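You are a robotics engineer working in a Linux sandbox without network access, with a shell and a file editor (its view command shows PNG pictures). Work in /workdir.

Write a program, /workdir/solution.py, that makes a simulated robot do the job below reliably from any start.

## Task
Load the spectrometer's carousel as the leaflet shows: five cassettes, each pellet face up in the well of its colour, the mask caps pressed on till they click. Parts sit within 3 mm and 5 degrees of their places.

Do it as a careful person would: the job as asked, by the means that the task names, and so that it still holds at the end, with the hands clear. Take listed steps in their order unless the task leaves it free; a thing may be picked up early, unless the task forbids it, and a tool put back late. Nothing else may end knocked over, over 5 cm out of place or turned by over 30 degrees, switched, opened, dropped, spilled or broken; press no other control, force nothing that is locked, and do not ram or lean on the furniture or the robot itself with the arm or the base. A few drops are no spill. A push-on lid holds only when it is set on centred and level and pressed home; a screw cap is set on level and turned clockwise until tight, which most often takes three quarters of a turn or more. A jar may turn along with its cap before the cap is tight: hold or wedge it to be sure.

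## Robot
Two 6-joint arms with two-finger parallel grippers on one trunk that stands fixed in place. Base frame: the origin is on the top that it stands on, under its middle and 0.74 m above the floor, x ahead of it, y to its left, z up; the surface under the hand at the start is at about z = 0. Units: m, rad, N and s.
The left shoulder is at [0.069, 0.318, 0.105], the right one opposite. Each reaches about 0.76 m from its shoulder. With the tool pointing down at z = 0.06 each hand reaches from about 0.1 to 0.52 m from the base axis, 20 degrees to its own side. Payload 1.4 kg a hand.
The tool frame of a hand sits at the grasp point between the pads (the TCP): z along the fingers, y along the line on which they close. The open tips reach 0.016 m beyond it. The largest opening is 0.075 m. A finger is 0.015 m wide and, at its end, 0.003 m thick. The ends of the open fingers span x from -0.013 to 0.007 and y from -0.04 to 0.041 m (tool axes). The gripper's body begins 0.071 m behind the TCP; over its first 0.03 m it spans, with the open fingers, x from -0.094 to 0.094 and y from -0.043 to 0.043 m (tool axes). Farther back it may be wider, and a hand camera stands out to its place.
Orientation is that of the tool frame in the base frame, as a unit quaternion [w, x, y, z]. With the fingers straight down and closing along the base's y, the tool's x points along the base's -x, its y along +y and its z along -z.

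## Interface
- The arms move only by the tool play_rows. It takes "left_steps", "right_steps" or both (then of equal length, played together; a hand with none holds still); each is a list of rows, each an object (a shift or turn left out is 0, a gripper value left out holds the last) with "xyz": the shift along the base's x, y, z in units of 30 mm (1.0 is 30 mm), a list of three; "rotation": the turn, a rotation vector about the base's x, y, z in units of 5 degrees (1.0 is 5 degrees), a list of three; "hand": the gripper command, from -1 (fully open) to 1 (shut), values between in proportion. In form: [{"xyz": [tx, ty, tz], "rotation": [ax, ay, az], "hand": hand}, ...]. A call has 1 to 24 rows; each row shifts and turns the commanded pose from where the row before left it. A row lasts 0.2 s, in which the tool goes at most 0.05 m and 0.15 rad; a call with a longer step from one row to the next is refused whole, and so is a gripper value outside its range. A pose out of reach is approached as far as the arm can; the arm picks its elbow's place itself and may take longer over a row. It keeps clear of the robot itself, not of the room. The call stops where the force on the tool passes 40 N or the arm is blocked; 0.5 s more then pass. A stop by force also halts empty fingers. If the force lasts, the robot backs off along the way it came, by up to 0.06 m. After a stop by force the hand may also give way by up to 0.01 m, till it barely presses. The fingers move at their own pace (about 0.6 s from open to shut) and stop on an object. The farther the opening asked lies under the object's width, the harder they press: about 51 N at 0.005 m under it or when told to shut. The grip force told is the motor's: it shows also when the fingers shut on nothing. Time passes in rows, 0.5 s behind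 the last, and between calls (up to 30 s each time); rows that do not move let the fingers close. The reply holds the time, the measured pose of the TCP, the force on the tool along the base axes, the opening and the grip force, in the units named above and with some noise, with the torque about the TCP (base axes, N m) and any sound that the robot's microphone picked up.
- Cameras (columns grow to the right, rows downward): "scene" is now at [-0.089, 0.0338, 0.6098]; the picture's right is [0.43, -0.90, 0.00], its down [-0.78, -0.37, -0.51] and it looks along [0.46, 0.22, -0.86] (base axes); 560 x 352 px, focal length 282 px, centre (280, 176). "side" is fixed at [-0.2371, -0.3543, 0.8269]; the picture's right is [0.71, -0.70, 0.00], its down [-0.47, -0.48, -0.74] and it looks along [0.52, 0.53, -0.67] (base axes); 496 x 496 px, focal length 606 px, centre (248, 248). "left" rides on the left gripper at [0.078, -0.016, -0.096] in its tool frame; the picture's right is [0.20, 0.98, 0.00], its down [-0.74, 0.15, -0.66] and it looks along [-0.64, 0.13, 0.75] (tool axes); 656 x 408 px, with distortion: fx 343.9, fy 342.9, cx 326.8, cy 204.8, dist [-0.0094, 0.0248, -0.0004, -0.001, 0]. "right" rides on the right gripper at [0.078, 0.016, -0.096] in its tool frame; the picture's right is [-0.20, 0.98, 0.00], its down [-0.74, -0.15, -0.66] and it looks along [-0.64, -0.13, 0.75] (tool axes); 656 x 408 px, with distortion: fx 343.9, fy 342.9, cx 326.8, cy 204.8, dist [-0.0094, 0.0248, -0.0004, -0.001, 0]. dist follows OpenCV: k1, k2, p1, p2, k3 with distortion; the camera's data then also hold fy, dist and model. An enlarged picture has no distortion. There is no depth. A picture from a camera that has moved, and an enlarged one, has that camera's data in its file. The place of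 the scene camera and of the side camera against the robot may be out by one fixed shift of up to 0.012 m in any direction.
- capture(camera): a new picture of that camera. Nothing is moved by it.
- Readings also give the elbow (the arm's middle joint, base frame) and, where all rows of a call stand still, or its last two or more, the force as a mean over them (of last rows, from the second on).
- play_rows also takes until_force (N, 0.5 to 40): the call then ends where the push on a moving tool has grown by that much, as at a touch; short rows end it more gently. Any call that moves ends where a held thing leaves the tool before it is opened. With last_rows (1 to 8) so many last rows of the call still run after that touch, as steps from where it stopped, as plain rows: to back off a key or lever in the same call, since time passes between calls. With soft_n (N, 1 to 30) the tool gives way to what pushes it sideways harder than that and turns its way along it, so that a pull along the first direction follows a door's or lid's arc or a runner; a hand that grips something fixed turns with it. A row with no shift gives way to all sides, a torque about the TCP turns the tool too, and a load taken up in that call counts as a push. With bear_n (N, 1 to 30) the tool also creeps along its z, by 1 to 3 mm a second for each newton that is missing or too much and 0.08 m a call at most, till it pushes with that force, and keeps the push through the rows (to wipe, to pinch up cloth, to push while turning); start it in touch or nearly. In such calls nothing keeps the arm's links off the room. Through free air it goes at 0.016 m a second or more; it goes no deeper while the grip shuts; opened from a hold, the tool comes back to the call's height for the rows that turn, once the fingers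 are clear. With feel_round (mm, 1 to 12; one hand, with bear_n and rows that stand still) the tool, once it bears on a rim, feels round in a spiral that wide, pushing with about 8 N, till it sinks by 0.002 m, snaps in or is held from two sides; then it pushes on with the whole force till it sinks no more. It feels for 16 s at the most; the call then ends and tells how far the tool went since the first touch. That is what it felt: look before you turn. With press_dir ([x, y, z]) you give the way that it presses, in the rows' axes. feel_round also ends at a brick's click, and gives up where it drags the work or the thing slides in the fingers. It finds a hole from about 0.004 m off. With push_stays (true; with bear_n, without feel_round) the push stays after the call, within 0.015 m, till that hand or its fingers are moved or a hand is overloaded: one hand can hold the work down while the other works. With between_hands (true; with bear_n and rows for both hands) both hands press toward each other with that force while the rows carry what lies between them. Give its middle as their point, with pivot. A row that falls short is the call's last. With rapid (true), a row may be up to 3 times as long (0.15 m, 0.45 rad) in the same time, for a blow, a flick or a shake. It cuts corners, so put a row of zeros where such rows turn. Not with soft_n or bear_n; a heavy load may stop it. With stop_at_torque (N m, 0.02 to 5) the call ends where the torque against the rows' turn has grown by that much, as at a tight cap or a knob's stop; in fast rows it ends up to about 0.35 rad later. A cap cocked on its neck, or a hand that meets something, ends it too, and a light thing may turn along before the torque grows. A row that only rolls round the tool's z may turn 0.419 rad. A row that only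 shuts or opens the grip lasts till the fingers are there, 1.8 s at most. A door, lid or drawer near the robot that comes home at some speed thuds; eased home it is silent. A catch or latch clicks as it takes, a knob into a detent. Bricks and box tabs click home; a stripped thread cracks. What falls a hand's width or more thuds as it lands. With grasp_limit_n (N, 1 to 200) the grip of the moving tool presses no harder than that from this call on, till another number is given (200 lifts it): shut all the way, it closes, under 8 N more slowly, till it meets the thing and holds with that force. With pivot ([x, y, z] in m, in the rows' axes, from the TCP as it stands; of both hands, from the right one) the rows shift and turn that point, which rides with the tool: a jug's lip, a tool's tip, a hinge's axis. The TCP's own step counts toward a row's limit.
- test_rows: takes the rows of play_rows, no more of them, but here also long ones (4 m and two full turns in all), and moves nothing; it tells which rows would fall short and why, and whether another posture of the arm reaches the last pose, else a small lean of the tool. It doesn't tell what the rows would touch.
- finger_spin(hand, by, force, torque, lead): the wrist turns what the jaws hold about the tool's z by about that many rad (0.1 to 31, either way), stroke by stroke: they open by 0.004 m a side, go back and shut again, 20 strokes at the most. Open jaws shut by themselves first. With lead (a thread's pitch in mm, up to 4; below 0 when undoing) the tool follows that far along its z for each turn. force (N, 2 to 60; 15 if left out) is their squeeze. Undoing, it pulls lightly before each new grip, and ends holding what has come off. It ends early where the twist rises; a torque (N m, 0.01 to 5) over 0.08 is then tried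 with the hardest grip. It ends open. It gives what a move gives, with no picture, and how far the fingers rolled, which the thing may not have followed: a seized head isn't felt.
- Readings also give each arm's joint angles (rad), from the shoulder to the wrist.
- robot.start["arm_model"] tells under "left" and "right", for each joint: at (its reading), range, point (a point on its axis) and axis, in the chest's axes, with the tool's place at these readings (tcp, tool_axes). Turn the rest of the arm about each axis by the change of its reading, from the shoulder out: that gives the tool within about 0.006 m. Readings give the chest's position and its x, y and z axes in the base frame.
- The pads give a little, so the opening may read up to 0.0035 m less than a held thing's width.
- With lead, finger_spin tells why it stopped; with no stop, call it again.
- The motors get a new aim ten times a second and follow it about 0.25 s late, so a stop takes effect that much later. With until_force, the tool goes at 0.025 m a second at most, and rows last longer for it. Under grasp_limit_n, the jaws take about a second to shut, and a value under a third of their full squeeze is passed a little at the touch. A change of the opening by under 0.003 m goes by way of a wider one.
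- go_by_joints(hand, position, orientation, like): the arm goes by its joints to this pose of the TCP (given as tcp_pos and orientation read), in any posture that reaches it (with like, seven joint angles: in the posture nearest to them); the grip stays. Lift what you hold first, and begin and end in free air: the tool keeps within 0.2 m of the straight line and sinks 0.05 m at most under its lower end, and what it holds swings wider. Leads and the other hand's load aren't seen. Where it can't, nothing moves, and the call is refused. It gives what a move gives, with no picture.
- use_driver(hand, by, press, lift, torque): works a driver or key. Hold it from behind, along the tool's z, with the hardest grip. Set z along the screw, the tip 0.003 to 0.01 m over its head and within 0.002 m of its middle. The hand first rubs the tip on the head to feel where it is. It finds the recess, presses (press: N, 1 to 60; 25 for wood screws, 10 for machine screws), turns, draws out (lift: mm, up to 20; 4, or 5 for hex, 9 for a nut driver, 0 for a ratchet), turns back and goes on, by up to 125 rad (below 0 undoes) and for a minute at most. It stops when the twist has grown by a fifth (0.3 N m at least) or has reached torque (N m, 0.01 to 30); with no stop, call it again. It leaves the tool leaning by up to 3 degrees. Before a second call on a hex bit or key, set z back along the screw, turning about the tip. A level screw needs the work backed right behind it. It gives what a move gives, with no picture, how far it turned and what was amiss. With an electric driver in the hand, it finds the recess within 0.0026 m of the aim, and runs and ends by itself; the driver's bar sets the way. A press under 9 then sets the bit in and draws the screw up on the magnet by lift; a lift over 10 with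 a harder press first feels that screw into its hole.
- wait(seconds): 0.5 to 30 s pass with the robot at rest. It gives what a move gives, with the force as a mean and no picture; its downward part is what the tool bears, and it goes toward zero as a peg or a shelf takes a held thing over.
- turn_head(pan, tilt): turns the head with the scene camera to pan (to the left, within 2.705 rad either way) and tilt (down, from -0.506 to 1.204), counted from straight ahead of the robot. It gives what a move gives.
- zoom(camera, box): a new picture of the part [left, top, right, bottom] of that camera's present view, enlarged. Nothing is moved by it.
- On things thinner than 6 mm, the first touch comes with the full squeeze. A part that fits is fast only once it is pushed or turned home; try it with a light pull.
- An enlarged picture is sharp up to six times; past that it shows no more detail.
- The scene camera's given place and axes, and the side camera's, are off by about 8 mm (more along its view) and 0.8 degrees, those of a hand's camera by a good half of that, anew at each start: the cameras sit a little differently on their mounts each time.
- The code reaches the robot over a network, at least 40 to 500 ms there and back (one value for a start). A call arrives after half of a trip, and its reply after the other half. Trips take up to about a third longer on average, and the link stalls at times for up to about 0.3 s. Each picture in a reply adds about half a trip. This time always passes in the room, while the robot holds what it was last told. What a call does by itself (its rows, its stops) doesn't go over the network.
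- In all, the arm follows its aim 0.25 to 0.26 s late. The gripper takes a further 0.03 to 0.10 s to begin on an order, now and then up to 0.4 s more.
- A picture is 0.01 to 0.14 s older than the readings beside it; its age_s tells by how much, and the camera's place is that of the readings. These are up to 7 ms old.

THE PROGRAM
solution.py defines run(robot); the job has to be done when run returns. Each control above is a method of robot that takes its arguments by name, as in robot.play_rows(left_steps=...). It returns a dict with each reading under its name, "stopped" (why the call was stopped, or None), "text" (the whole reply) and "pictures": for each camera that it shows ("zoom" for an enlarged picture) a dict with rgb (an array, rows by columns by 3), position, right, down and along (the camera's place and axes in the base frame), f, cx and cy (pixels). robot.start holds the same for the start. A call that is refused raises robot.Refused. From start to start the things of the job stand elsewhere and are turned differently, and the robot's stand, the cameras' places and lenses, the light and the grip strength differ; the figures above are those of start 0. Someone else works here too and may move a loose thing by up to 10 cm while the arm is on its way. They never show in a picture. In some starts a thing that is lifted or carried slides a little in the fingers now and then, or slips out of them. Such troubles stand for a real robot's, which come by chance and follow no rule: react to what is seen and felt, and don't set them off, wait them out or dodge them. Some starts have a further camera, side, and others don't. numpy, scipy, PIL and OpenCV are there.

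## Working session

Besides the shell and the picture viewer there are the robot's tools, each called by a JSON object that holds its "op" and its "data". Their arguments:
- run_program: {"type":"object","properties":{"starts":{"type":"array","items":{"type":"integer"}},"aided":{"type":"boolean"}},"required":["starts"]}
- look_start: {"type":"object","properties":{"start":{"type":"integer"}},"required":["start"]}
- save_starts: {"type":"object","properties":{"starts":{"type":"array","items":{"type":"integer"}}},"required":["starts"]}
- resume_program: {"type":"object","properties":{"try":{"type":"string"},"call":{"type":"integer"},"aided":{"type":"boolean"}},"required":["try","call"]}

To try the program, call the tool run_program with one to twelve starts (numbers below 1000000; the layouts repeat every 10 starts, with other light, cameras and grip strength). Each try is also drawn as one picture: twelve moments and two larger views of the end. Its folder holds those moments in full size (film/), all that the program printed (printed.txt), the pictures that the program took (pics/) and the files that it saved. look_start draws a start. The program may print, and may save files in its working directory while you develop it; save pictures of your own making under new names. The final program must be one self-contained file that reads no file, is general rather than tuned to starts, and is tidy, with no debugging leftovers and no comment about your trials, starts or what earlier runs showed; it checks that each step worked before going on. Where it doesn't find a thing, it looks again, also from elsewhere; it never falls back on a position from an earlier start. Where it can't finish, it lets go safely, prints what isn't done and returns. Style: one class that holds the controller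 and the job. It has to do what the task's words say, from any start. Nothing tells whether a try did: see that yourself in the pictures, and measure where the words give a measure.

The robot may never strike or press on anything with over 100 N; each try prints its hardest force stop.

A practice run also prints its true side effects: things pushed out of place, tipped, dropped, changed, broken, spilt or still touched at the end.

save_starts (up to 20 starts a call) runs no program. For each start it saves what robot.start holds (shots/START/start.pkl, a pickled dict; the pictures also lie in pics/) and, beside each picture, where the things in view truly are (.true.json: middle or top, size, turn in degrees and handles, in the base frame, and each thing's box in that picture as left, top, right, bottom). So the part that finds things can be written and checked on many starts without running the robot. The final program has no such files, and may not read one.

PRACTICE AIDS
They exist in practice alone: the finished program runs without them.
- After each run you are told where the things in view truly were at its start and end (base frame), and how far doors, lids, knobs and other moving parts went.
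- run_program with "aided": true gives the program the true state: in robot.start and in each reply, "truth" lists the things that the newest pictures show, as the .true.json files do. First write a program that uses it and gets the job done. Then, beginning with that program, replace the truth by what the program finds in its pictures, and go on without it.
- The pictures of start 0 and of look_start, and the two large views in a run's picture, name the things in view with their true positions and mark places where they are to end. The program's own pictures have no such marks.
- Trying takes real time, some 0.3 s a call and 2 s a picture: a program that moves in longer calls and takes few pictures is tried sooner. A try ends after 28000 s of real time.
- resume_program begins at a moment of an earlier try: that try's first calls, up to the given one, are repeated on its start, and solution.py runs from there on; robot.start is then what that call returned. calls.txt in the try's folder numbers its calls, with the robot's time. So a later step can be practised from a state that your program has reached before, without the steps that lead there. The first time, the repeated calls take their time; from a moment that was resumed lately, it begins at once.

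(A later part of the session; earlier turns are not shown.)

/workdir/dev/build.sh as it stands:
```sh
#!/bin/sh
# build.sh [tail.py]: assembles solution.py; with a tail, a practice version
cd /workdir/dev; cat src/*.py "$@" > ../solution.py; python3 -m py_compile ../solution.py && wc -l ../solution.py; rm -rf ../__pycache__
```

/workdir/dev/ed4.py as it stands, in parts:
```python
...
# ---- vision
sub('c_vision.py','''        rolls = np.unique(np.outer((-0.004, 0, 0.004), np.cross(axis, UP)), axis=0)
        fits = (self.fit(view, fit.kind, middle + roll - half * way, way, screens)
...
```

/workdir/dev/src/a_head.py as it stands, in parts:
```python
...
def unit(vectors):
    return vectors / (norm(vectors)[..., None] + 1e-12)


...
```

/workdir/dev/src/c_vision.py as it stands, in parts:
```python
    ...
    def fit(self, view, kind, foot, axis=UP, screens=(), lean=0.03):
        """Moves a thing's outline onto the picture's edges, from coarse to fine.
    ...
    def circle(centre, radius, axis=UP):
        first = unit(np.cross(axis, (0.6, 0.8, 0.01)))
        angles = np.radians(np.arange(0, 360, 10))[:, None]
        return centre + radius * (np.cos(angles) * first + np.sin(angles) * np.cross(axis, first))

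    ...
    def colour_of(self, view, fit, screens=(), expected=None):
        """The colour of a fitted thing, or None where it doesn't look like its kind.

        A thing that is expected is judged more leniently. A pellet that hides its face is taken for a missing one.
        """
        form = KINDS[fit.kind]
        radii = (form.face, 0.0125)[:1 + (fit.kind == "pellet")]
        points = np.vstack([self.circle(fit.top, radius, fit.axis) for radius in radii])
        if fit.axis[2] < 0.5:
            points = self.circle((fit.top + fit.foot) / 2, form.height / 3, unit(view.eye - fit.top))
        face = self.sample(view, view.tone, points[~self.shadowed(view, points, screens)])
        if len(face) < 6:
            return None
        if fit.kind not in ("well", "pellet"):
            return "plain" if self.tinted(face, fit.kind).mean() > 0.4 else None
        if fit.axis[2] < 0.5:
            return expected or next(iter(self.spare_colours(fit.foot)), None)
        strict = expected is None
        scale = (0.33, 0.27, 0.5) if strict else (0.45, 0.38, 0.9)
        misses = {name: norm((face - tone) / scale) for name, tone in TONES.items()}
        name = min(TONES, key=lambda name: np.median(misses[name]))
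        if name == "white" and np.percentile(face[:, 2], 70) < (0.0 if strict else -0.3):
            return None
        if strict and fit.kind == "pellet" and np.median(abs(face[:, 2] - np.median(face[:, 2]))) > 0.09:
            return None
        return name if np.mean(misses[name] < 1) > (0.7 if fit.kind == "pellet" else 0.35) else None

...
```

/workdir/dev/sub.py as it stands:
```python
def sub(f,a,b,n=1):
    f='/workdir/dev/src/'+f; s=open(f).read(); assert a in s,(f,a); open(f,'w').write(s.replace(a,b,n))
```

```bash
cd /workdir/dev/src; cat g_skill.py
```

```text
    # ---------------------------------------------------------------- handling the parts

    def lookouts(self, stance, thing, floor):
        """Postures above a stance from which the hand's camera sees a thing, the best first."""
        arm, cylinders = stance.arm, self.obstacles()
        above = self.ascent(arm, stance.joints, floor)[-1]
        place, axes = self.pose(arm, above)
        aside = unit(np.cross(UP, axes[:, 2] - axes[:, 0]))
        shifts = np.array([ahead * np.cross(aside, UP) + side * aside + up * UP for up in (0, 0.04)
                           for ahead in (0, -0.03, 0.03, -0.06, 0.06) for side in (0, -0.035, 0.035)])
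        postures = self.solve(arm, place + shifts, np.tile(axes, (len(shifts), 1, 1)))
        opening = self.reading[arm + "_opening"] if self.held[arm] else stance.opening
        costs = self.risks(arm, postures, opening, cylinders) + 25 * norm(shifts)
        others = [self.cylinder(other) for other in self.things if other is not thing]
        for k in np.flatnonzero(np.isfinite(costs)):
            view = self.preview(arm, postures[k])
            self.cover_fingers(view, opening)
            points, _, _, shown = self.outline(view, thing.kind, self.foot(thing), thing.axis)
            shown &= ~self.shadowed(view, points, self.screens(view) + others)
            costs[k] += 20 * max(0, 0.7 - shown.mean()) ** 2 + 2 * (1 - shown.mean()) - 3 * unit(view.eye - self.top(thing))[2]
            if self.gaps(arm, np.linspace(postures[k], above, 4), opening, cylinders)[0].min() < 0.003:
                costs[k] = np.inf
        found = []
        while len(found) < 3 and np.isfinite(costs.min()):
            found.append(postures[costs.argmin()])
            costs[norm(shifts - shifts[costs.argmin()]) < 0.045] = np.inf
        return found or [above]

    def hover(self, stance, thing, floor=CRUISE, discover=()):
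        """Goes above a stance and looks for a thing, from up to three sides; returns the last view."""
        arm, expected = stance.arm, self.foot(thing)
        for lookout in self.lookouts(stance, thing, floor):
            self.travel(arm, lookout, stance.opening, [stance.joints])
            self.check_hold(arm)
            view = self.look(arm, discover, focus=expected)
            if thing in view.seen or thing not in self.things or thing.perched:
                break
        return view

    def lower(self, arm, goal, height):
        """Goes over a posture, then straight down to a height above it."""
        start = max(height, self.pose(arm)[0][2] - self.pose(arm, goal)[0][2])
        heights = height + (start - height) * np.linspace(1, 0, 4 + int((start - height) / 0.008)) ** 1.5
        path = self.uncramped(arm, self.raised(arm, goal, heights[::-1]))[::-1]
        self.follow(arm, [*self.eased([self.joints(arm), path[0]]), *path[1:]])

    def reconsider(self, view, part):
        """Tries the other places and ways in which a part could rest, if it has fallen or fits poorly."""
        fit, screens, ground = part.fit, part.fit.screens, self.ground(part)
        within = 0.02 * view.focal[0] / norm(fit.top - view.eye)
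        for axes in ([UP], LYING) if fit.quality < 0.85 else ():
            for other in self.search(view, part.kind, axes, ground, within=within, screens=screens, most=3):
                fallen = part.fallen or abs(other.axis @ part.axis) < 0.5
                other = self.refit(view, other, screens, fallen)
                if other and other.quality > max(fit.quality, part.fit.quality) + 0.12:
                    fit, part.fallen = other, fallen
        moved, fit = fit is not part.fit, part.fallen and self.refit(view, fit, screens) or fit
        axis = resting(fit.axis)
        if moved or axis @ part.axis < 0.5:
            ground[:2] = (fit.foot + fit.top)[:2] / 2
            self.set_down(part, self.foot_over(part.kind, ground, axis), 0.01, axis)
            self.correct(view, self.top(part), fit.top, fit.spread, part.slot)
        part.fallen &= abs(axis[2]) < 0.5

    def sight(self, plan):
        """Hovers over the part of a plan and finds it afresh; returns how far its place was off."""
        part = plan.hold.part
        expected, axis = self.ground(part), part.axis
        view = self.hover(plan, part, max(CRUISE, self.cylinder(part)[4] + 0.019), ORDER)
        if part.perched:
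            return np.zeros(3)
        if part not in view.seen:
            self.lose(part)
            self.discover(view, part.kind)
            raise RuntimeError(f"a {part.kind} isn't where it was")
        self.reconsider(view, part)
        if part.axis @ axis < 0.99:
            raise RuntimeError(f"a {part.kind} lies otherwise than it seemed")
        return self.ground(part) - expected

    def pick(self, grasp):
        arm, hold, part = grasp.arm, grasp.hold, grasp.hold.part
        self.sight(grasp)
        form, ground, axes = KINDS[part.kind], self.ground(part), self.pose(arm, grasp.joints)[1]
        middle, point = self.foot(part) + form.height / 2 * part.axis, hold.foot + form.height / 2 * hold.axis
        goal, cylinders = self.solve(arm, middle - axes @ point, axes), self.around(part)
        if self.risks(arm, goal[None], grasp.opening, cylinders)[0] > grasp.cost + 3:
            raise RuntimeError(f"a {part.kind} needs another grasp")
        height = self.headroom(arm, goal, self.cylinder(part)[4] + 0.004)
        self.lower(arm, goal, height)
        place, axes = self.pose(arm, self.raised(arm, goal, height)[0])
        self.settle(arm, point, place + axes @ point, 0.2 * (grasp.opening - 2 * form.radius))
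        self.lower(arm, goal, 0)
        self.settle(arm, point, middle, (0.0016, 0.0016, 0.001))
        place, axes = self.pose(arm)
        if abs(place + axes @ point - middle)[2] > 0.003 + 0.001 * part.failures:
            raise RuntimeError(f"the hand doesn't come to rest at a {part.kind}")
        if abs(self.grip(arm, 0) + 0.0013 - 2 * form.radius) > 0.003:
            self.grip(arm, grasp.opening)
            self.spread[part.slot, part.slot] += np.eye(2) * 0.01 ** 2
            raise RuntimeError(f"the fingers missed a {part.kind}")
        place, axes = self.pose(arm)
        axis = unit(part.axis @ axes * (1, 0, 1))
        self.held[arm] = held_as(part, (middle - place) @ axes * (1, 0, 1) - form.height / 2 * axis, axis, hold.aside)
        self.forget(part)
        away = sum((unit(ground - (x, y, ground[2])) for x, y, radius, low, top in cylinders
                    if np.hypot(*(ground[:2] - (x, y))) < radius + form.radius + 0.003
                    and low < 0.03 and top > ground[2] + 0.005), np.zeros(3))
        beside = self.solve(arm, place + 0.005 * unit(away) + 0.0005 * UP, axes)
        if away.any() and np.isfinite(beside).all():
            self.follow(arm, np.linspace(self.joints(arm), beside, 3)[1:])
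        self.rise(arm, max(0.09, ground[2] + 0.02) if self.on_carousel(ground) else CRUISE)
        self.check_hold(arm)

    def check_hold(self, arm):
        if self.held[arm] and self.reading[arm + "_opening"] < 0.008:
            raise RuntimeError(f"a {self.held[arm].part.kind} slipped out of the fingers")

    def drag(self, plan):
        arm, part = plan.arm, plan.hold.part
        shift = self.sight(plan)
        place, axes = self.pose(arm, plan.joints)
        path = self.solve(arm, place + shift + np.linspace(0, 1, 9)[:, None] * plan.stroke, np.tile(axes, (9, 1, 1)))
        if not np.isfinite(path).all():
            raise RuntimeError(f"a {part.kind} needs another stroke")
        self.lower(arm, path[0], 0.01)
        place, axes = self.pose(arm, self.raised(arm, path[0], 0.01)[0])
        self.settle(arm, PAD, place + axes @ PAD, 0.002)
        self.set_down(part, self.foot(part) + 0.7 * plan.stroke, 0.012, part.axis)
        self.tumbled.add(part.kind)
        self.follow(arm, [*self.raised(arm, path[0], [0.006, 0.003]), *path], push=-plan.force * UP)
        self.rise(arm)

    def measure_hold(self, view):
        """Finds in a picture how the part lies in the fingers."""
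        arm = view.camera
        hold, (place, axes) = self.held[arm], self.pose(arm)
        form, (foot, axis) = KINDS[hold.part.kind], self.held_pose(arm)
        for slide, least in ((0.0, 0.6), (0.005, 0.75), (0.009, 0.75), (0.0, 0.5)):
            fit = self.fit(view, hold.part.kind, foot - slide * axis, axis, lean=0.06)
            if fit and fit.quality > least:
                break
        else:
            raise RuntimeError(f"the {hold.part.kind} in the fingers isn't recognised")
        miss = fit.top - foot - form.height * axis
        slid = norm(np.cross(miss, unit(fit.top - view.eye))) > 0.0022
        top = fit.top - fit.spread @ np.linalg.solve(np.eye(3) * (0.004 if slid else 0.0008) ** 2 + fit.spread, miss)
        axis = unit(fit.axis @ axes * (1, 0, 1))
        self.held[arm] = held_as(hold.part, (top - place) @ axes - form.height * axis, axis)

    def release(self, stance, foot, spread, floor=CRUISE, axis=UP):
        """Opens the fingers round a part that comes to rest at a place and lifts the hand off it."""
        arm, part = stance.arm, stance.hold.part
        self.send(arm, [self.joints(arm)])
        self.grip(arm, stance.opening)
        self.held[arm] = None
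        self.set_down(part, foot, spread, axis)
        self.rise(arm, floor)

    def set_aside(self, arm):
        stance = self.plan_aside(arm)
        if not stance:
            raise RuntimeError("there is no free place on the table")
        self.shunned.append((arm, stance.joints))
        self.travel(arm, self.ascent(arm, stance.joints)[-1], onward=[stance.joints])
        self.check_hold(arm)
        self.look(arm, ORDER, focus=stance.spot)
        if self.gaps(arm, stance.joints[None], stance.opening, self.obstacles())[0] < 0.0005:
            raise RuntimeError("a place on the table is no longer free")
        self.lower(arm, stance.joints, 0.002)
        self.follow(arm, [stance.joints], push=-0.5 * UP)
        self.check_hold(arm)
        part = stance.hold.part
        ground = np.r_[self.cylinder(part, self.held_pose(arm))[:2], 0]
        self.release(stance, self.foot_over(part.kind, ground, stance.axis), 0.004 + 0.015 * stance.fall, axis=stance.axis)
        self.shunned.pop()
        self.look(arm)

    def insert(self, arm, well):
        part = self.held[arm].part
        form, stance = KINDS[part.kind], self.placing(self.held[arm], well)
        below = (well.stack or [well])[-1]
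        floor = max(self.top(below)[2] + 0.024, CRUISE)
        view = self.hover(stance, below, floor)
        self.measure_hold(view)
        if below not in view.seen and (part.failures < 2 or below not in self.things):
            raise RuntimeError(f"the {below.kind} of the {well.colour} well isn't seen")
        hold = self.held[arm]
        stance = self.placing(hold, well)
        if not stance:
            raise RuntimeError(f"the {part.kind} lies awkwardly in the fingers")
        seat = np.r_[self.foot(below if part.kind != "cap" else well.stack[0])[:2], form.seat]
        aim = seat + (0, 0.0015, -0.0015)[part.failures % 3] * unit((view.eye - seat) * (1, 1, 0)) * part.jammed
        axes = self.pose(arm, stance.joints)[1]
        goal = self.solve(arm, aim - axes @ hold.foot, axes)
        self.snapped = False
        for entry in form.entries:
            self.enter(arm, goal, aim, entry - form.seat)
        self.seat(arm, goal, aim)
        if part.kind == "cap" and not self.snapped:
            self.follow(arm, self.raised(arm, goal, [0.0, 0.003, 0.006]))
            self.seat(arm, goal, aim)
        part.well = well
        well.stack.append(part)
        floor = max(floor, form.seat + form.height + 0.012)
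        self.release(stance, seat, 0.004, floor)
        self.check_seat(stance, well, floor)

    def enter(self, arm, goal, seat, height):
        """Aims the held part at a guide whose mouth is at a height above its seat, and starts it in."""
        point, reach = self.held[arm].foot, self.polar(arm, seat)[1] - 0.02
        mouth = self.raised(arm, goal, height - 0.001)[0]
        self.lower(arm, mouth - 0.005 / reach * SHOULDER, 0)
        ahead = self.settle(arm, point, seat + (height - 0.001) * UP, 0.0005, ahead=0.005 / reach)
        ahead += min(0.004, height - 0.001) / reach
        self.follow(arm, self.joints(arm) + np.linspace(0.25, 1, 4)[:, None] * ahead * SHOULDER)

    def seat(self, arm, goal, seat):
        """Lowers the held part onto its seat; a cap is pressed until it clicks."""
        kind, height = self.held[arm].part.kind, self.held_pose(arm)[0][2] - seat[2]
        if height > 0.003:
            self.follow(arm, self.raised(arm, goal, np.linspace(height, 0, 2 + int(height / 0.004))[1:]))
        slack = max(0.004, 0.4 * (KINDS[kind].entries[-1] - seat[2]))
        for force in (4, 10, 16, 24) if kind == "cap" else (1, 3):
            self.follow(arm, [self.joints(arm)], push=-force * UP)
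            down = self.held_pose(arm)[0][2] < seat[2] + slack
            if (self.snapped and force > 4) if kind == "cap" else down:
                break
        self.check_hold(arm)
        if not (down or self.snapped):
            self.held[arm].part.jammed = True
            raise RuntimeError(f"the {kind} didn't go in")

    def check_seat(self, stance, well, floor):
        """Looks whether the part that was put in last sits centred and level; if not, it is loose again."""
        part = well.stack[-1]
        seat = self.foot(well.stack[1] if part.kind == "pellet" else well)
        view = self.look(stance.arm)
        if part not in view.seen:
            view = self.hover(stance, part, floor)
        if part in view.seen:
            fit = self.fit(view, part.kind, part.fit.foot, part.fit.axis, view.screens, lean=0.2) or part.fit
            if norm((self.foot(part) - seat)[:2]) < 0.0028 and norm(fit.axis[:2]) < (0.06 if part.kind == "pellet" else 0.15):
                return
        self.unseat(part)
        raise RuntimeError(f"the {part.kind} in the {well.colour} well doesn't sit right")
```

```bash
cd /workdir/dev/src; cat h_job.py z_run.py; cat ../t_dbg.py; cat ../t_h3.py; cat ../u5.py
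```

```text
    # ---------------------------------------------------------------- the job

    def missing(self):
        """The kinds of which fewer than five are known."""
        known = [thing.kind for thing in self.things] + [hold.part.kind for hold in self.held.values() if hold]
        return [kind for kind in ("cap", "support", "body", "pellet", "well") if known.count(kind) < 5]

    def fallen_kinds(self):
        """The missing kinds of which a part may have come down anyhow."""
        return [kind for kind in self.missing() if kind in self.tumbled and "well" not in self.missing()]

    def park(self, swing):
        for arm in sorted(SIDE, key=lambda arm: -norm((self.joints(arm) - FOLDED)[1:])):
            self.travel(arm, FOLDED + SWING * SIDE[arm] * swing, alone=True)

    def survey(self):
        """Folds both arms aside, another way each time, and looks over the whole table with the scene camera."""
        self.surveys += 1
        self.park((1.7, 1.1, 0.1)[self.surveys % 3])
        size = np.array(self.robot.start["pictures"]["scene"]["rgb"].shape[1::-1])
        half = size / 2 * min(1, self.robot.start["pictures"]["scene"]["f"] / 620)
        middle = np.r_[size / 2 - half, size / 2 + half]
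        low = np.r_[size[0] / 2 - 1.3 * half[0], size[1] - 2.6 * half[1], size[0] / 2 + 1.3 * half[0], size[1]]
        tiles = [(pan, 1.17, middle) for pan in (0.55, -0.55)] + [(pan, 0.76, middle) for pan in (-1.2, -0.6, 0, 0.6, 1.2)]
        tiles += [(1.6, 1.17, middle), (1.4, 1.2, low), (-1.4, 1.2, low), (-1.6, 1.17, middle)]
        for pan, tilt, box in tiles:
            self.reading = self.robot.turn_head(pan=pan, tilt=tilt)
            self.look("scene", ("cap", "support", "body", "pellet", "well"),
                      [int(edge) for edge in np.clip(box, 0, np.tile(size, 2))])
        if self.loose("well"):
            self.reading = self.robot.turn_head(pan=float(np.arctan2(*self.carousel()[1::-1])), tilt=0.95)

    def viewpoints(self, arm, bearings, reaches, headings, height=0.135):
        """The postures above the table, at all these combinations, that are clear of everything."""
        bearing, reach, heading = (grid.ravel() for grid in np.meshgrid(bearings, reaches, headings, indexing="ij"))
        places = self.base(arm) + reach[:, None] * turn(2, bearing)[..., 0] + height * UP
        joints = self.solve(arm, places, attitude(bearing + heading, np.interp(reach, (0.3, 0.5), (0.05, 0.3))))
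        joints = joints[np.isfinite(joints).all(-1)]
        if len(joints):
            known, unknown, _ = self.gaps(arm, joints, WIDEST, self.obstacles())
            joints = joints[(known > 0.015) & (unknown > 0.015)]
        return joints

    def calibrate(self, arm):
        """Shows a hand's camera the known things from several postures, which tells the arm's errors."""
        if arm in self.calibrated:
            return
        bearing, reach = self.polar(arm, self.carousel())
        reaches, views = min(reach, 0.44) * np.array([1, 0.85, 0.7, 0.55]), []
        postures = [FOLDED + SWING * bearing]
        for swing, heading in ((0, 0), (-0.25, 0.9), (0.25, -0.9)):
            postures += list(self.viewpoints(arm, bearing + swing, reaches, heading)[:1])
        for posture in postures:
            self.travel(arm, posture, WIDEST)
            views.append(self.look(arm, self.missing()))
        self.find_fingertips(views)
        self.calibrated.append(arm)

    def overlook(self):
        """Looks down on the carousel from several sides for a part that has fallen on it."""
        arm, views = self.main_arm(), []
        bearing, reach = self.polar(arm, self.carousel())
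        self.doubt[norm((GROUND - self.carousel())[..., :2]) < DISC_RADIUS] = 0
        for heading in np.linspace(-1.4, 1.4, 5) + 0.25 * np.sin(self.searches):
            reaches = reach + np.array([0.03 * np.cos(heading), -0.02, -0.06])
            for posture in self.viewpoints(arm, bearing + 0.08 * np.sin(heading), reaches, heading, 0.155)[:1]:
                self.travel(arm, posture, WIDEST)
                views.append(self.look(arm, self.missing()))
                if not self.fallen_kinds():
                    return
        for kind in self.fallen_kinds() if views else ():
            self.discover_perched(views, kind)

    def explore(self):
        """Looks with a hand's camera at the part of the table where most is still in doubt."""
        self.searches += 1
        if self.fallen_kinds() and (self.searches % 6 == 5 or self.doubt[self.cell(self.carousel())] > 0.4):
            return self.overlook()
        if self.searches % 6 == 0:
            self.tumbled.update(kind for kind in ORDER if kind in self.missing() and self.searches > 6)
            return self.survey()
        doubt = self.doubt * self.table * (self.in_reach(GROUND) & ~self.taken())
        cells = np.argsort(-doubt, axis=None)[:1500]
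        points, doubt, plans = GROUND.reshape(-1, 3)[cells] + 0.01 * UP, doubt.ravel()[cells], []
        for arm in SIDE:
            screens = [cylinder for cylinder in self.obstacles() if cylinder[4] > 0.015]
            for joints in self.viewpoints(arm, np.arange(-2.4, 2.5, 0.3), (0.17, 0.3, 0.45), (0, -0.9, 0.9, -1.6, 1.6)):
                view = self.preview(arm, joints)
                pixels, depth = self.project(view, points)
                shown = (depth > 0.05) & (norm(points - view.eye) < 0.45) & self.open_at(view, pixels, 30)
                shown &= (pixels[:, 1] < 0.45 * view.size[1]) | (abs(pixels[:, 0] / view.size[0] - 0.5) > 0.35)
                gain = doubt[shown][~self.shadowed(view, points[shown], screens)].sum()
                gain *= (1 if arm in self.calibrated else 0.3) / (4 + norm(joints - self.joints(arm)))
                shunned = any(other == arm and norm(joints - posture) < 0.1 for other, posture in self.shunned)
                plans.append(Record(arm=arm, joints=joints, cost=-gain * (not shunned)))
        plan = cheapest(plans)
        self.shunned.append((plan.arm, plan.joints))
        self.calibrate(plan.arm)
        self.travel(plan.arm, plan.joints, WIDEST)
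        self.look(plan.arm, self.missing())

    def next_wells(self):
        """The kind of part that is due, and the wells that lack it, the far ones first."""
        wells = sorted(self.loose("well"), key=lambda well: -self.polar(self.main_arm(), self.foot(well))[1])
        stage = min(len(well.stack) for well in wells)
        return (ORDER[stage], [well for well in wells if len(well.stack) == stage]) if stage < len(ORDER) else (None, [])

    def fetch(self, kind, wells):
        """Takes up a part that is due, or makes one easier to take."""
        main = self.main_arm()
        parts = sorted(self.loose(kind), key=lambda part: part.failures + self.polar(main, self.foot(part))[1])
        parts = [part for part in parts if self.on_carousel(self.ground(part))] or parts
        pairs = [(part, well) for well in wells for part in parts if part.colour in ("plain", well.colour)]
        if not pairs:
            return self.explore()
        for self.least_elbow, self.guard_margin in ((STEADY_ELBOW, self.guard_margin), (LOWER[2], 0.0)):
            plan = any_plan(self.plan(part, well) for part, well in pairs[:5])
            if plan := plan or any_plan(self.plan_clearing(part) for part, _ in pairs[:5]):
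                break
        else:
            for part in [part for other in ORDER for part in self.loose(other) if part.score < 2 or other == kind]:
                self.lose(part)
            raise RuntimeError(f"no hand can get at a {kind}")
        if plan.arm not in self.calibrated:
            return self.calibrate(plan.arm)
        try:
            (self.pick if plan.stroke is None else self.drag)(plan)
        except RuntimeError:
            self.shunned.append((plan.arm, plan.joints))
            plan.hold.part.failures += 1
            self.guard_margin += 0.003
            if plan.hold.part.perched and not self.held[plan.arm]:
                self.lose(plan.hold.part)
            raise
        self.guard_margin = 0.0

    def deliver(self, arm, kind, wells):
        """Puts the held part in its well, or on the table where it has to be gripped anew."""
        hold = self.held[arm]
        wells = [well for well in wells if hold.part.kind == kind and hold.part.colour in ("plain", well.colour)]
        well = not hold.aside and next((well for well in wells if self.placing(hold, well)), None)
        if not well:
            return self.set_aside(arm)
        try:
            self.insert(arm, well)
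        except RuntimeError:
            hold.part.failures += 1
            if self.held[arm]:
                self.held[arm].aside = hold.part.failures % 3 == 0
            raise

    def recover(self):
        """Lifts both hands clear after a mishap and notes what has left the fingers."""
        for arm in SIDE:
            if self.held[arm] and self.reading[arm + "_opening"] < 0.008:
                self.suspect(self.pose(arm)[0])
                self.tumbled.add(self.held[arm].part.kind)
                self.held[arm] = None
            self.rise(arm, 0.11 if self.on_carousel(self.pose(arm)[0]) else CRUISE)

    def drop_stray_wells(self):
        """Drops from the map what was taken for a well but doesn't lie on a circle with the others."""
        wells = self.loose("well")
        feet = np.array([self.foot(well) for well in wells]).reshape(-1, 3)
        chords = 2 * PITCH_RADIUS * np.sin(np.radians([36, 72]))
        partners = (abs(norm(feet[:, None] - feet)[..., None] - chords) < 0.015).any(-1).sum(-1)
        for well, count in zip(wells, partners):
            if count < partners.max() - 1 and not well.stack:
                self.lose(well)

    def advance(self):
        """Does the next thing that the job needs."""
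        arm = next((arm for arm in SIDE if self.held[arm]), None)
        self.drop_stray_wells()
        if not self.loose("well"):
            self.survey()
        elif self.main_arm() not in self.calibrated:
            self.calibrate(self.main_arm())
        elif "well" in self.missing() or (self.missing() and self.searches < self.search_until and not arm):
            self.explore()
        elif arm:
            self.deliver(arm, *self.next_wells())
        else:
            self.fetch(*self.next_wells())

    def loaded(self):
        return sum(len(well.stack) for well in self.loose("well"))

    def attempt(self, action, *arguments):
        """Runs an action; after a mishap it lifts the hands clear. Tells whether it went through."""
        try:
            action(*arguments)
            return True
        except (RuntimeError, self.robot.Refused) as error:
            print(f"Mishap: {error}")
            if action != self.recover:
                self.attempt(self.recover)
            return False

    def begin(self):
        self.view_of("scene", self.robot.start["pictures"]["scene"])
        for arm in SIDE:
            self.take_up(arm)
        for arm in SIDE:
            self.follow(arm, self.eased([self.joints(arm), FOLDED + SWING * self.joints(arm)[0]]))

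    def finish(self):
        """Sets down what is still held, takes the hands away and tells what is left undone."""
        for arm in SIDE:
            for _ in range(3):
                if self.held[arm]:
                    self.attempt(self.set_aside, arm)
        self.attempt(self.park, 1.1)
        stacks = {well.colour: well.stack for well in self.loose("well")}
        for colour in TONES:
            lacking = ORDER[len(stacks.get(colour, ())):]
            if lacking:
                print(f"Not done: the {colour} well lacks its {', '.join(lacking)}.")

    def load(self):
        self.attempt(self.begin)
        best = idle = 0
        while best < len(TONES) * len(ORDER) and idle < PATIENCE:
            self.attempt(self.advance)
            best, idle = (self.loaded(), 0) if self.loaded() > best else (best, idle + 1)
        self.finish()


def run(robot):
    CarouselLoader(robot).load()


import pickle,time,traceback,zlib
np.set_printoptions(precision=1,suppress=True,linewidth=200)
class Spy:
    def __init__(s,robot,L): s.r=robot; s.L=L; s.start=robot.start; s.Refused=robot.Refused; s.n=0; s.calls=[]; s.keys=set(); s.truth=robot.start.get('truth') or []
    def __getattr__(s,name):
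        f=getattr(s.r,name)
        def g(**k):
            s.n+=1; r=f(**k)
            if r.get('truth') and name!='test_rows': s.truth=r['truth']
            if 'pictures' in r and r['pictures']: s.pic=r['pictures']
            if 'heard' in r['text']: s.L.say('   ~ %s %s'%(name,[l for l in r['text'].split('\n') if 'heard' in l]))
            if name=='play_rows' and (r['stopped'] or 'heard' in r['text'] and 'snap' not in r['text']): s.L.say('   !! %s | %s'%(r['stopped'],[l for l in r['text'].split('\n') if 'heard' in l]),True)
            if name=='play_rows' and r['stopped'] and 'limit' in r['stopped']: s.L.say('   ?? '+repr(r['text']))
            if name in('play_rows','go_by_joints'):
                odd=[l[:200] for l in r['text'].split('\n') if (l.split(':')[0] not in s.keys or ' row' in l) and 'heard' not in l]; s.keys.update(l.split(':')[0] for l in odd)
                if odd and s.n>6: s.L.say('   ## %s %s'%(name,odd))
            if name=='go_by_joints' and s.L.command.get(k['hand']) is not None:
                a=k['hand']; q=s.L.joints(a); s.L.say('   sync %s moved %.1f'%(a,norm(np.array(r[a+'_tcp_pos'])-s.L.reading[a+'_tcp_pos'])*1e3)) if norm(np.array(r[a+'_tcp_pos'])-s.L.reading[a+'_tcp_pos'])>.003 else 0
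            if name=='play_rows': s.calls.append((s.n,s.L.tag,len(list(k.values())[0]),{a:b for a,b in r.items() if a not in('pictures','text','truth')}))
            return r
        return g
class Debug(CarouselLoader):
    def __init__(s,robot):
        s.tag=''; s.t0=time.time(); s.out=open('trace.txt','w'); s.logf=open('log.pkl','wb'); s.views=0; s.depth=0
        pickle.dump(robot.start,s.logf); super().__init__(Spy(robot,s))
    def say(s,t,loud=False):
        t='[%d v%d] %s'%(s.robot.n,s.views,t); s.out.write(t+'\n'); s.out.flush()
        if loud: print(t[:170])
    def snap(s):
        d={k:v for k,v in s.__dict__.items() if k not in('robot','out','logf','last_view','reading')}
        for k in('doubt','inland','votes','off_table'): d[k]=np.float16(d[k])
        d['last_view']={k:v and Record(joints=getattr(v,'joints',None)) for k,v in s.last_view.items()}
        d['reading']={k:v for k,v in s.reading.items() if k not in('pictures','truth','arm_model')}
        return zlib.compress(pickle.dumps(d),1)
    def picture(s,camera,box=None):
        st=s.snap(); v=super().picture(camera,box); pic=dict(s.robot.pic['zoom' if box else camera]); pic['png']=cv2.imencode('.png',pic.pop('rgb'))[1]
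        pickle.dump(dict(cam=camera,tag=s.tag,pic=pic,state=st,truth=s.robot.truth,call=s.robot.n),s.logf); s.logf.flush(); s.views+=1
        if s.views%50==0: s.logf=open('log%d.pkl'%(s.views//50),'wb')
        return v
    def name(s,t): return '%s%s%s'%('' if t.colour=='plain' else t.colour+' ',t.kind,s.foot(t)[:2]*1e3)+('~%s'%t.axis if t.axis[2]<.5 else '')
    def look(s,camera,discover=(),box=None,focus=None):
        before=list(s.things); v=super().look(camera,discover,box,focus)
        s.say('  look %s seen %d new %s lost %s missing %s'%(camera,len(v.seen),[s.name(t) for t in s.things if t not in before] if camera!='scene' else '',[s.name(t) for t in before if t not in s.things],s.missing()))
        return v
    def near(s,p,kind):
        T=[t for t in s.robot.truth if kind in t['name'].replace('pellet support','support')]
        if not T: return ''
        t=min(T,key=lambda t:norm(np.array(t['centre'])-p)); return 'truth%s tilt %s'%(np.array(t['centre'])*1e3,t['tilt']) if norm(np.array(t['centre'])-p)<.05 else ''
    def desc(s,p):
        pl,ax=s.pose(p.arm,p.joints); return '%s %s cost %.1f lean %.2f open %.0f q %s'%(p.arm,s.name(p.hold.part),p.cost,np.arccos(-ax[2,2]),p.opening*1e3,np.degrees(p.joints).round())
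    def pick(s,p):
        s.tag='pick'; s.say('PICK %s%s'%(s.desc(p),(' ASIDE' if p.hold.aside else '')+(' axis %s'%p.hold.part.axis if p.hold.part.axis[2]<.5 else ''))); super().pick(p); h=s.held[p.arm]
        s.say('  held w %.1f foot err %s'%(s.reading[p.arm+'_opening']*1e3,(h.foot-p.hold.foot)*1e3))
    def drag(s,p):
        s.tag='drag'; s.say('DRAG %s F%.0f stroke %s %s'%(s.desc(p),p.force,p.stroke*1e3,s.near(s.top(p.hold.part),p.hold.part.kind))); super().drag(p); s.say('  dragged '+s.near(s.top(p.hold.part),p.hold.part.kind))
    def sight(s,p):
        d=super().sight(p); s.say('  sight %s q %.2f %s'%(d*1e3,p.hold.part.fit.quality,s.near(s.top(p.hold.part),p.hold.part.kind))); return d
    def settle(s,arm,point,target,tol,ahead=0.0):
        def err(a): pl,ax=s.pose(arm,s.joints(arm)+a*SHOULDER); return (pl+ax@point-target)*1e3
        n=s.robot.n; e=err(ahead); a=super().settle(arm,point,target,tol,ahead); s.say('  settle %s -> %s in %d'%(e,err(a),s.robot.n-n)); return a
    def measure_hold(s,view):
        h=s.held[view.camera]; f,a=h.foot.copy(),h.axis.copy(); super().measure_hold(view); h=s.held[view.camera]; p,ax=s.held_pose(view.camera)
        s.say('  hold dfoot %s daxis %s at %s %s'%((h.foot-f)*1e3,np.degrees(h.axis-a),(p+ax*KINDS[h.part.kind].height/2)*1e3,s.near(p,h.part.kind)))
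    def insert(s,arm,well):
        s.tag='insert'; s.say('INSERT %s %s'%(s.held[arm].part.kind,s.name(well))); super().insert(arm,well)
    def enter(s,arm,goal,seat,height):
        super().enter(arm,goal,seat,height); s.say('  entered %s (mouth %.0f)'%((s.held_pose(arm)[0]-seat)*1e3,height*1e3))
    def seat(s,arm,goal,seat):
        if s.held[arm].part.kind=='cap': s.say('  before press: snapped %s body %s'%(s.snapped,s.near(seat,'body')))
        try: super().seat(arm,goal,seat)
        finally: s.say('  seated %s snap %s F %s %s'%((s.held_pose(arm)[0]-seat)*1e3,s.snapped,s.reading[arm+'_ft_force'],s.near(seat+UP*.01,s.held[arm].part.kind)))
    def check_seat(s,stance,well,floor):
        part=well.stack[-1]
        try: super().check_seat(stance,well,floor)
        finally: s.say('  check off %s lean %s q %.2f %s'%((s.foot(part)-s.foot(well))[:2]*1e3,np.degrees(part.fit.axis[:2]),part.fit.quality,s.near(s.top(part),part.kind)))
    def set_aside(s,arm): s.tag='aside'; s.say('ASIDE'); super().set_aside(arm)
    def plan_aside(s,arm):
        t=time.time(); p=super().plan_aside(arm); s.say('  spot %s'%(p and '%s axis %s fall %.2f lean %.2f'%(p.spot*1e3,p.axis,p.fall,np.arccos(-s.pose(arm,p.joints)[1][2,2])))+' %.1fs'%(time.time()-t)); return p
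    def explore(s): s.tag='explore'; s.say('EXPLORE %s'%s.missing()); super().explore()
    def calibrate(s,arm):
        if arm in s.calibrated: return
        s.tag='cal'; s.say('CALIBRATE '+arm); super().calibrate(arm); e=s.state[BLOCK[arm]]; s.say('  base %s off %s mount %s'%(e[SHIFT]*1e3,np.degrees(e[OFFSET]),e[MOUNT_SHIFT]*1e3))
    def recover(s): s.say('RECOVER '+traceback.format_exc().strip().split('\n')[-1][:200]); super().recover()
    def lookouts(s,st,thing,floor):
        t=time.time(); r=super().lookouts(st,thing,floor); p=s.pose(st.arm,st.joints)[0]; s.say('  lookouts %s %.1fs'%([(s.pose(st.arm,j)[0]-p)*1e3 for j in r],time.time()-t)); return r
import builtins
def print(*a):
    if not str(a[0]).startswith('Mishap'): builtins.print(*a)
def run(robot):
    L=Debug(robot)
    try: L.load()
    except Exception: L.say(traceback.format_exc()); print(traceback.format_exc()[-600:])
    L.say('END stacks %s real %.0f sim %.0f'%([len(w.stack) for w in L.loose('well')],time.time()-L.t0,L.reading['clock']),True)
    pickle.dump(L.robot.calls,open('calls.pkl','wb')); pickle.dump(L.snap(),open('end.pkl','wb'))

class Dropper(Debug):
    def __init__(s,robot):
        super().__init__(robot); s.rng=np.random.default_rng(int(abs(sum(robot.start['left_joint angles'])+sum(robot.start['right_joint angles']))*1e4)+SEED)
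        s.events=sorted(s.rng.choice(20,NDROPS,replace=False)); s.armed=None; s.say('EVENTS %s'%s.events)
        spy=s.robot; play=spy.__getattr__('play_rows')
        def rows(**k):
            (key,R),=k.items(); arm=key[:-6]
            if s.armed is None or not s.held[arm] or len(R)<7: return play(**k)
            n=max(1,min(len(R)-4,int(s.armed*(len(R)-3)))); R=[dict(r) for r in R[:n+3]]; s.armed=None; kind=s.held[arm].part.kind
            R[n]['hand']=float(1-2*min(WIDEST,s.reading[arm+'_opening']+.009)/WIDEST)
            play(**{key:R}); r=play(**{key:[{'hand':1.0}]}); r=dict(r); r['stopped']='dropped for practice'; s.reading=r
            s.say('DROP %s from %s carousel %s'%(kind,s.pose(arm)[0]*1e3,s.carousel()*1e3),True); s.dropped=kind; return r
        spy.play_rows=rows; s.dropped=None
    def snap(s):
        rng=s.__dict__.pop('rng'); r=super().snap(); s.rng=rng; return r
    def look(s,*a,**k):
        v=super().look(*a,**k)
        if s.dropped:
            s.say('  after drop '+'; '.join('%s %s'%(np.array(t['centre'])*1e3,t['tilt']) for t in s.robot.truth if t['name'].endswith(s.dropped))); s.dropped=None
        return v
    def insert(s,arm,well):
        if s.events and s.loaded()>=s.events[0]: s.events.pop(0); s.armed=s.rng.uniform(.35,1.1)
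        try: super().insert(arm,well)
        finally: s.armed=None
SEED,NDROPS=0,2
Debug=Dropper
"""u5.py kind:run:views ...: discover_perched and the plan"""
from ld import *
for a in sys.argv[1:]:
    kind,run,ks=a.split(':'); start,E=logs(run); V=[]
    for k in map(int,ks.split(',')):
        L,v=restore(start,E[k-1]); L.observe(v); V.append(v)
    L.held=dict.fromkeys(SIDE); form=KINDS[kind]; t=time.time(); R=list(L.rummage(V,kind)); print(a,'%.1fs'%(time.time()-t)); L.rummage=lambda *a:R
    S=[L.cylinder(t) for t in L.things]; c=L.carousel()
    print('   truth',[(np.array(t['centre'])*1e3,t['tilt']) for t in E[k-1]['truth'] if t['name'].endswith(kind) and norm((t['centre']-c)[:2])<.15 and (t['tilt']>5 or abs(norm((t['centre']-c)[:2])-.07)>.014)])
    for m,a in R[:int(os.environ.get('M',3))]:
        F=[L.fit(v,kind,m-form.height/2*a,a,v.screens+S) for v in V]
        print('  ',m*1e3,'tilt %.0f az %.0f'%(np.degrees(np.arccos(a[2])),np.degrees(np.arctan2(a[1],a[0]))),' | '.join('q%.2f s%.2f d%.0f %s'%(f.quality,f.shown,norm((f.foot+f.top)/2-m)*1e3,(L.colour_of(v,f,v.screens+S) or '-')[0]) if f else '--' for f,v in zip(F,V)))
    L.discover_perched(V,kind); p=L.things[-1]
    if p.perched:
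        t=time.time(); pl=L.plan(p,None); print('   FOUND',p.colour,L.ground(p)*1e3,np.round(p.axis*100),pl and '%s cost %.1f lean %.2f hold lean %.2f open %.0f'%(pl.arm,pl.cost,np.arccos(-L.pose(pl.arm,pl.joints)[1][2,2]),pl.hold.lean if pl.stroke is None else 9,pl.opening*1e3),'%.1fs'%(time.time()-t))
```

```bash
cd /workdir/dev; export OMP_NUM_THREADS=1 OPENBLAS_NUM_THREADS=1; cat ld.py; ./build.sh t_dbg.py; python3 u5.py pellet:031_start20:77,82,107
```

```text
import pickle,glob,json,time,sys,os
sys.path.insert(0,'/workdir/dev')
exec(compile(''.join(open(f).read() for f in sorted(glob.glob('/workdir/dev/src/*.py'))),'/workdir/solution.py','exec'))
from plot import grid
np.set_printoptions(precision=1,suppress=True,linewidth=200)
def load(name):
    D=pickle.load(open(glob.glob('/workdir/runs/%s/log.pkl'%name)[0],'rb'))
    for e in D['log']: e['pic']['rgb']=cv2.imdecode(e['pic'].pop('png'),1)
    return D
def draw(L,view,fits,k=1,lab=None):
    im=cv2.resize(view.rgb[:,:,::-1].copy(),None,fx=k,fy=k)
    im[cv2.resize(cv2.morphologyEx(view.covered,cv2.MORPH_GRADIENT,np.ones((2,2))),None,fx=k,fy=k)>0]=(0,255,0)
    for f in fits:
        _,px,_,sh=L.outline(view,f.kind,f.foot,f.axis); col={'well':(255,255,0),'body':(255,255,255),'support':(0,255,0),'pellet':(255,0,255),'cap':(0,0,255)}[f.kind]
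        for p in px[sh]: cv2.circle(im,tuple(np.int32((p+.5)*k)),0 if k<2 else 1,col,-1)
        cv2.putText(im,'%s%d'%(f.kind[0],f.quality*100) if lab is None else lab(f),tuple(np.int32(L.project(view,f.top)[0]*k)),0,.45,col,1)
    return im
import zlib
def logs(name):
    E=[]
    for f in sorted(glob.glob('/workdir/runs/%s/log*.pkl'%name)):
        f=open(f,'rb')
        while True:
            try: E.append(pickle.load(f))
            except EOFError: break
    return E[0],E[1:]
def restore(start,e):
    L=CarouselLoader(Record(start=start)); d=pickle.loads(zlib.decompress(e if isinstance(e,bytes) else e['state']))
    for k in('doubt','inland','votes','off_table'): d[k]=np.float64(d.get(k,d['inland']*0-1))
    L.__dict__.update(d)
    for t in L.things: t.__dict__.setdefault('fallen',False); t.__dict__.setdefault('perched',False)
    if isinstance(e,bytes): return L
    pic=dict(e['pic']); pic['rgb']=cv2.imdecode(pic.pop('png'),1); return L,L.view_of(e['cam'],pic)
2052 ../solution.py
pellet:031_start20:77,82,107 5.0s
   truth [(array([328., 296.,  32.]), 180)]
   [321.8 293.   30.4] tilt 176 az -16 q0.82 s0.86 d3 - | q0.94 s0.61 d2 - | q0.71 s0.84 d3 -
   [321.7 293.1  29.9] tilt 178 az -40 q0.70 s0.93 d3 - | q0.97 s0.61 d1 g | q0.77 s0.82 d3 -
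   [322.4 294.   29.7] tilt 179 az -0 q0.83 s0.91 d4 - | q0.97 s0.58 d2 g | q0.87 s0.67 d3 -
```

```bash
cd /workdir/dev; cat tv.py; cat s3.py; cat rec.sh; cat s2.py; ls ../ | head -50
```

```text
"""tv.py run view... [-k kind] [-d]: replays views (numbered from 1 as in trace.txt)"""
from ld import *
a=sys.argv[1:]; kinds=a[a.index('-k')+1].split(',') if '-k' in a else []
start,E=logs(a[0]); ims=[]
for i in [int(x) for x in a[1:] if x.isdigit()]:
    L,v=restore(start,E[i-1]); things=list(L.things); L.observe(v,L.missing() or ORDER if '-d' in a else ()); F=[Record(kind=x.kind,foot=L.foot(x),top=L.top(x),axis=x.axis,quality=x.fit.quality) for x in v.seen]
    for x in things:
        if x.kind in kinds and x not in v.seen:
            pts,_,_,sh=L.outline(v,x.kind,L.foot(x),x.axis); scr=v.screens+[L.cylinder(o) for o in things if o is not x]; share=np.mean(sh&~L.shadowed(v,pts,scr))
            if sh.mean()>.1:
                f=L.fit(v,x.kind,L.foot(x),x.axis,scr); print(i,x.kind,x.colour,L.foot(x)*1e3,'shown %.2f share %.2f'%(sh.mean(),share),f and ('q %.2f'%f.quality,L.colour_of(v,f,scr,x.colour),(f.top-L.top(x))*1e3,'s %.1f'%L.correct(v,L.top(x),f.top,f.spread,x.slot,True)))
    if v.camera in SIDE and L.held[v.camera]:
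        f=L.fit(v,L.held[v.camera].part.kind,*L.held_pose(v.camera),lean=.06); F+=[f] if f else []
    im=draw(L,v,F); cv2.putText(im,str(i),(5,20),0,.7,(0,255,255),2); ims.append(im)
cv2.imwrite('/tmp/a.png',grid(ims,min(3,len(ims))))
"""s3.py run x y z first last: crops round a point in the hand views that show it"""
from ld import *
start,E=logs(sys.argv[1]); c=np.array(sys.argv[2:5],float)/1e3; ims=[]
for k in range(int(sys.argv[5]),min(len(E),int(sys.argv[6]))+1):
    e=E[k-1]
    if e['cam']=='scene': continue
    L,v=restore(start,e); p,d=L.project(v,c)
    if not(.04<d<.4 and L.open_at(v,p,10)): continue
    h=v.focal[0]*.08/d; K=150/h; A=np.float32([[K,0,150-K*p[0]],[0,K,150-K*p[1]]]); im=cv2.warpAffine(v.rgb[:,:,::-1].copy(),A,(300,300),flags=cv2.INTER_CUBIC)
    cv2.putText(im,'%d d%.0f'%(k,d*1e3),(3,15),0,.5,(0,255,255),1); ims.append(im)
cv2.imwrite(sys.argv[7],grid(ims[:12],min(6,len(ims))))
#!/bin/sh
# rec.sh run: mishaps of each start, runs of equal ones merged
cd /workdir/runs; for d in $1_*; do echo "== $d $(grep -c DRAG $d/trace.txt) drags $(grep -c '] ASIDE' $d/trace.txt) asides $(grep -c EXPLORE $d/trace.txt) explores $(tail -1 $d/trace.txt | cut -c1-70)"; grep -E 'RECOVER|!!|Error' $d/trace.txt | sed 's/RECOVER RuntimeError: //' | awk '{k=$0; sub(/^\[[^]]*\] */,"",k); k=substr(k,1,'${2:-130}'); if(k!=p){if(p!="")print "  " f, p, (n>1?"x" n:""); p=k; n=0; f=$1 $2} n++} END{if(p!="")print "  " f,p,(n>1?"x" n:"")}' | head -${3:-9}; done
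from ld import *
import re
for d in sorted(glob.glob('/workdir/runs/0[34]*_start*')):
    n=os.path.basename(d)
    if not os.path.exists(d+'/calls.pkl'): continue
    T=open(d+'/trace.txt').read().split('\n'); C=None
    for i,l in enumerate(T):
        if 'before press' in l and 'entered' in T[i-1] and float(re.findall(r'\[([^\]]*)\] \(mouth',T[i-1])[0].split()[2])>5.5:
            k=int(l[1:].split()[0]); e=next(x for x in T[i:] if 'seated' in x); k2=int(e[1:].split()[0])
            C=C or pickle.load(open(d+'/calls.pkl','rb')); arm='right' if n[-1] in '59' else 'left'
            R=[c for c in C if k<=c[0]<=k2]; z0=R[0][3][arm+'_tcp_pos'][2]
            h=next(x for x in T[i::-1] if 'hold dfoot' in x); pk=next(x for x in T[i::-1] if 'PICK' in x)
            print(n,k,T[i-1].split('entered')[1][:20],'dz',np.array([c[3][arm+'_tcp_pos'][2]-z0 for c in R[1:]])*1e3,'Fz',np.array([c[3][arm+'_ft_force'][2] for c in R]),e.split('seated')[1][:30],h[h.index('daxis'):][:24],re.findall('lean [0-9.]*',pk)[0])
dev
m.png
pics
runs
s.png
shots
solution.py
start0
```

```bash
cd /workdir/dev; export OMP_NUM_THREADS=1 OPENBLAS_NUM_THREADS=1; cat > ed5.py <<'E'
from sub import sub
sub('c_vision.py','''            points = self.circle((fit.top + fit.foot) / 2, form.height / 3, unit(view.eye - fit.top))
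''','''            toward = unit(view.eye - fit.top)
            points = self.circle((fit.top + fit.foot + form.height * toward) / 2, form.height / 3, toward)
''')
E
python3 ed5.py; python3 u5.py pellet:031_start20:77,82,107 cap:040_start89:88,108,116 cap:040_start89:88,89,108,120
```

```text
pellet:031_start20:77,82,107 4.9s
   truth [(array([328., 296.,  32.]), 180)]
   [321.8 293.   30.4] tilt 176 az -16 q0.82 s0.86 d3 g | q0.94 s0.61 d2 g | q0.71 s0.84 d3 g
   [321.7 293.1  29.9] tilt 178 az -40 q0.70 s0.93 d3 g | q0.97 s0.61 d1 g | q0.77 s0.82 d3 g
   [322.4 294.   29.7] tilt 179 az -0 q0.83 s0.91 d4 g | q0.97 s0.58 d2 g | q0.87 s0.67 d3 g
   FOUND green [321.8 293.   24. ] [   7.   -2. -100.] left cost 30.6 lean 0.40 hold lean -2.74 open 45 0.2s
cap:040_start89:88,108,116 7.6s
   truth []
   [ 427.5 -223.1   53.6] tilt 74 az 24 q0.82 s0.27 d2 p | q0.74 s0.70 d1 p | q0.74 s0.83 d1 p
   [ 428.1 -222.8   54.1] tilt 107 az -156 q0.71 s0.27 d5 p | q0.72 s0.66 d2 p | q0.77 s0.85 d1 p
   [ 429.5 -221.7   51.6] tilt 107 az -156 q0.75 s0.27 d6 p | q0.72 s0.66 d4 p | q0.77 s0.85 d2 p
   FOUND plain [ 427.5 -223.1   23.1] [88. 39. 28.] right cost 14.8 lean 0.40 hold lean 1.69 open 62 0.1s
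cap:040_start89:88,89,108,120 9.6s
   truth []
   [ 428.7 -222.9   53.3] tilt 71 az 25 q0.94 s0.17 d2 p | q0.88 s0.25 d6 p | q0.72 s0.70 d1 p | q0.51 s0.61 d1 p
   [ 428.  -223.6   54.1] tilt 70 az 24 q0.94 s0.17 d3 p | q0.85 s0.25 d7 p | q0.74 s0.70 d1 p | q0.54 s0.61 d2 p
   [ 428.3 -221.5   52.1] tilt 69 az 24 q0.94 s0.17 d2 p | q0.92 s0.25 d5 p | q0.72 s0.70 d3 p | q0.51 s0.61 d1 p
   FOUND plain [ 428.7 -222.9   22.5] [86. 40. 33.] None 0.1s
```

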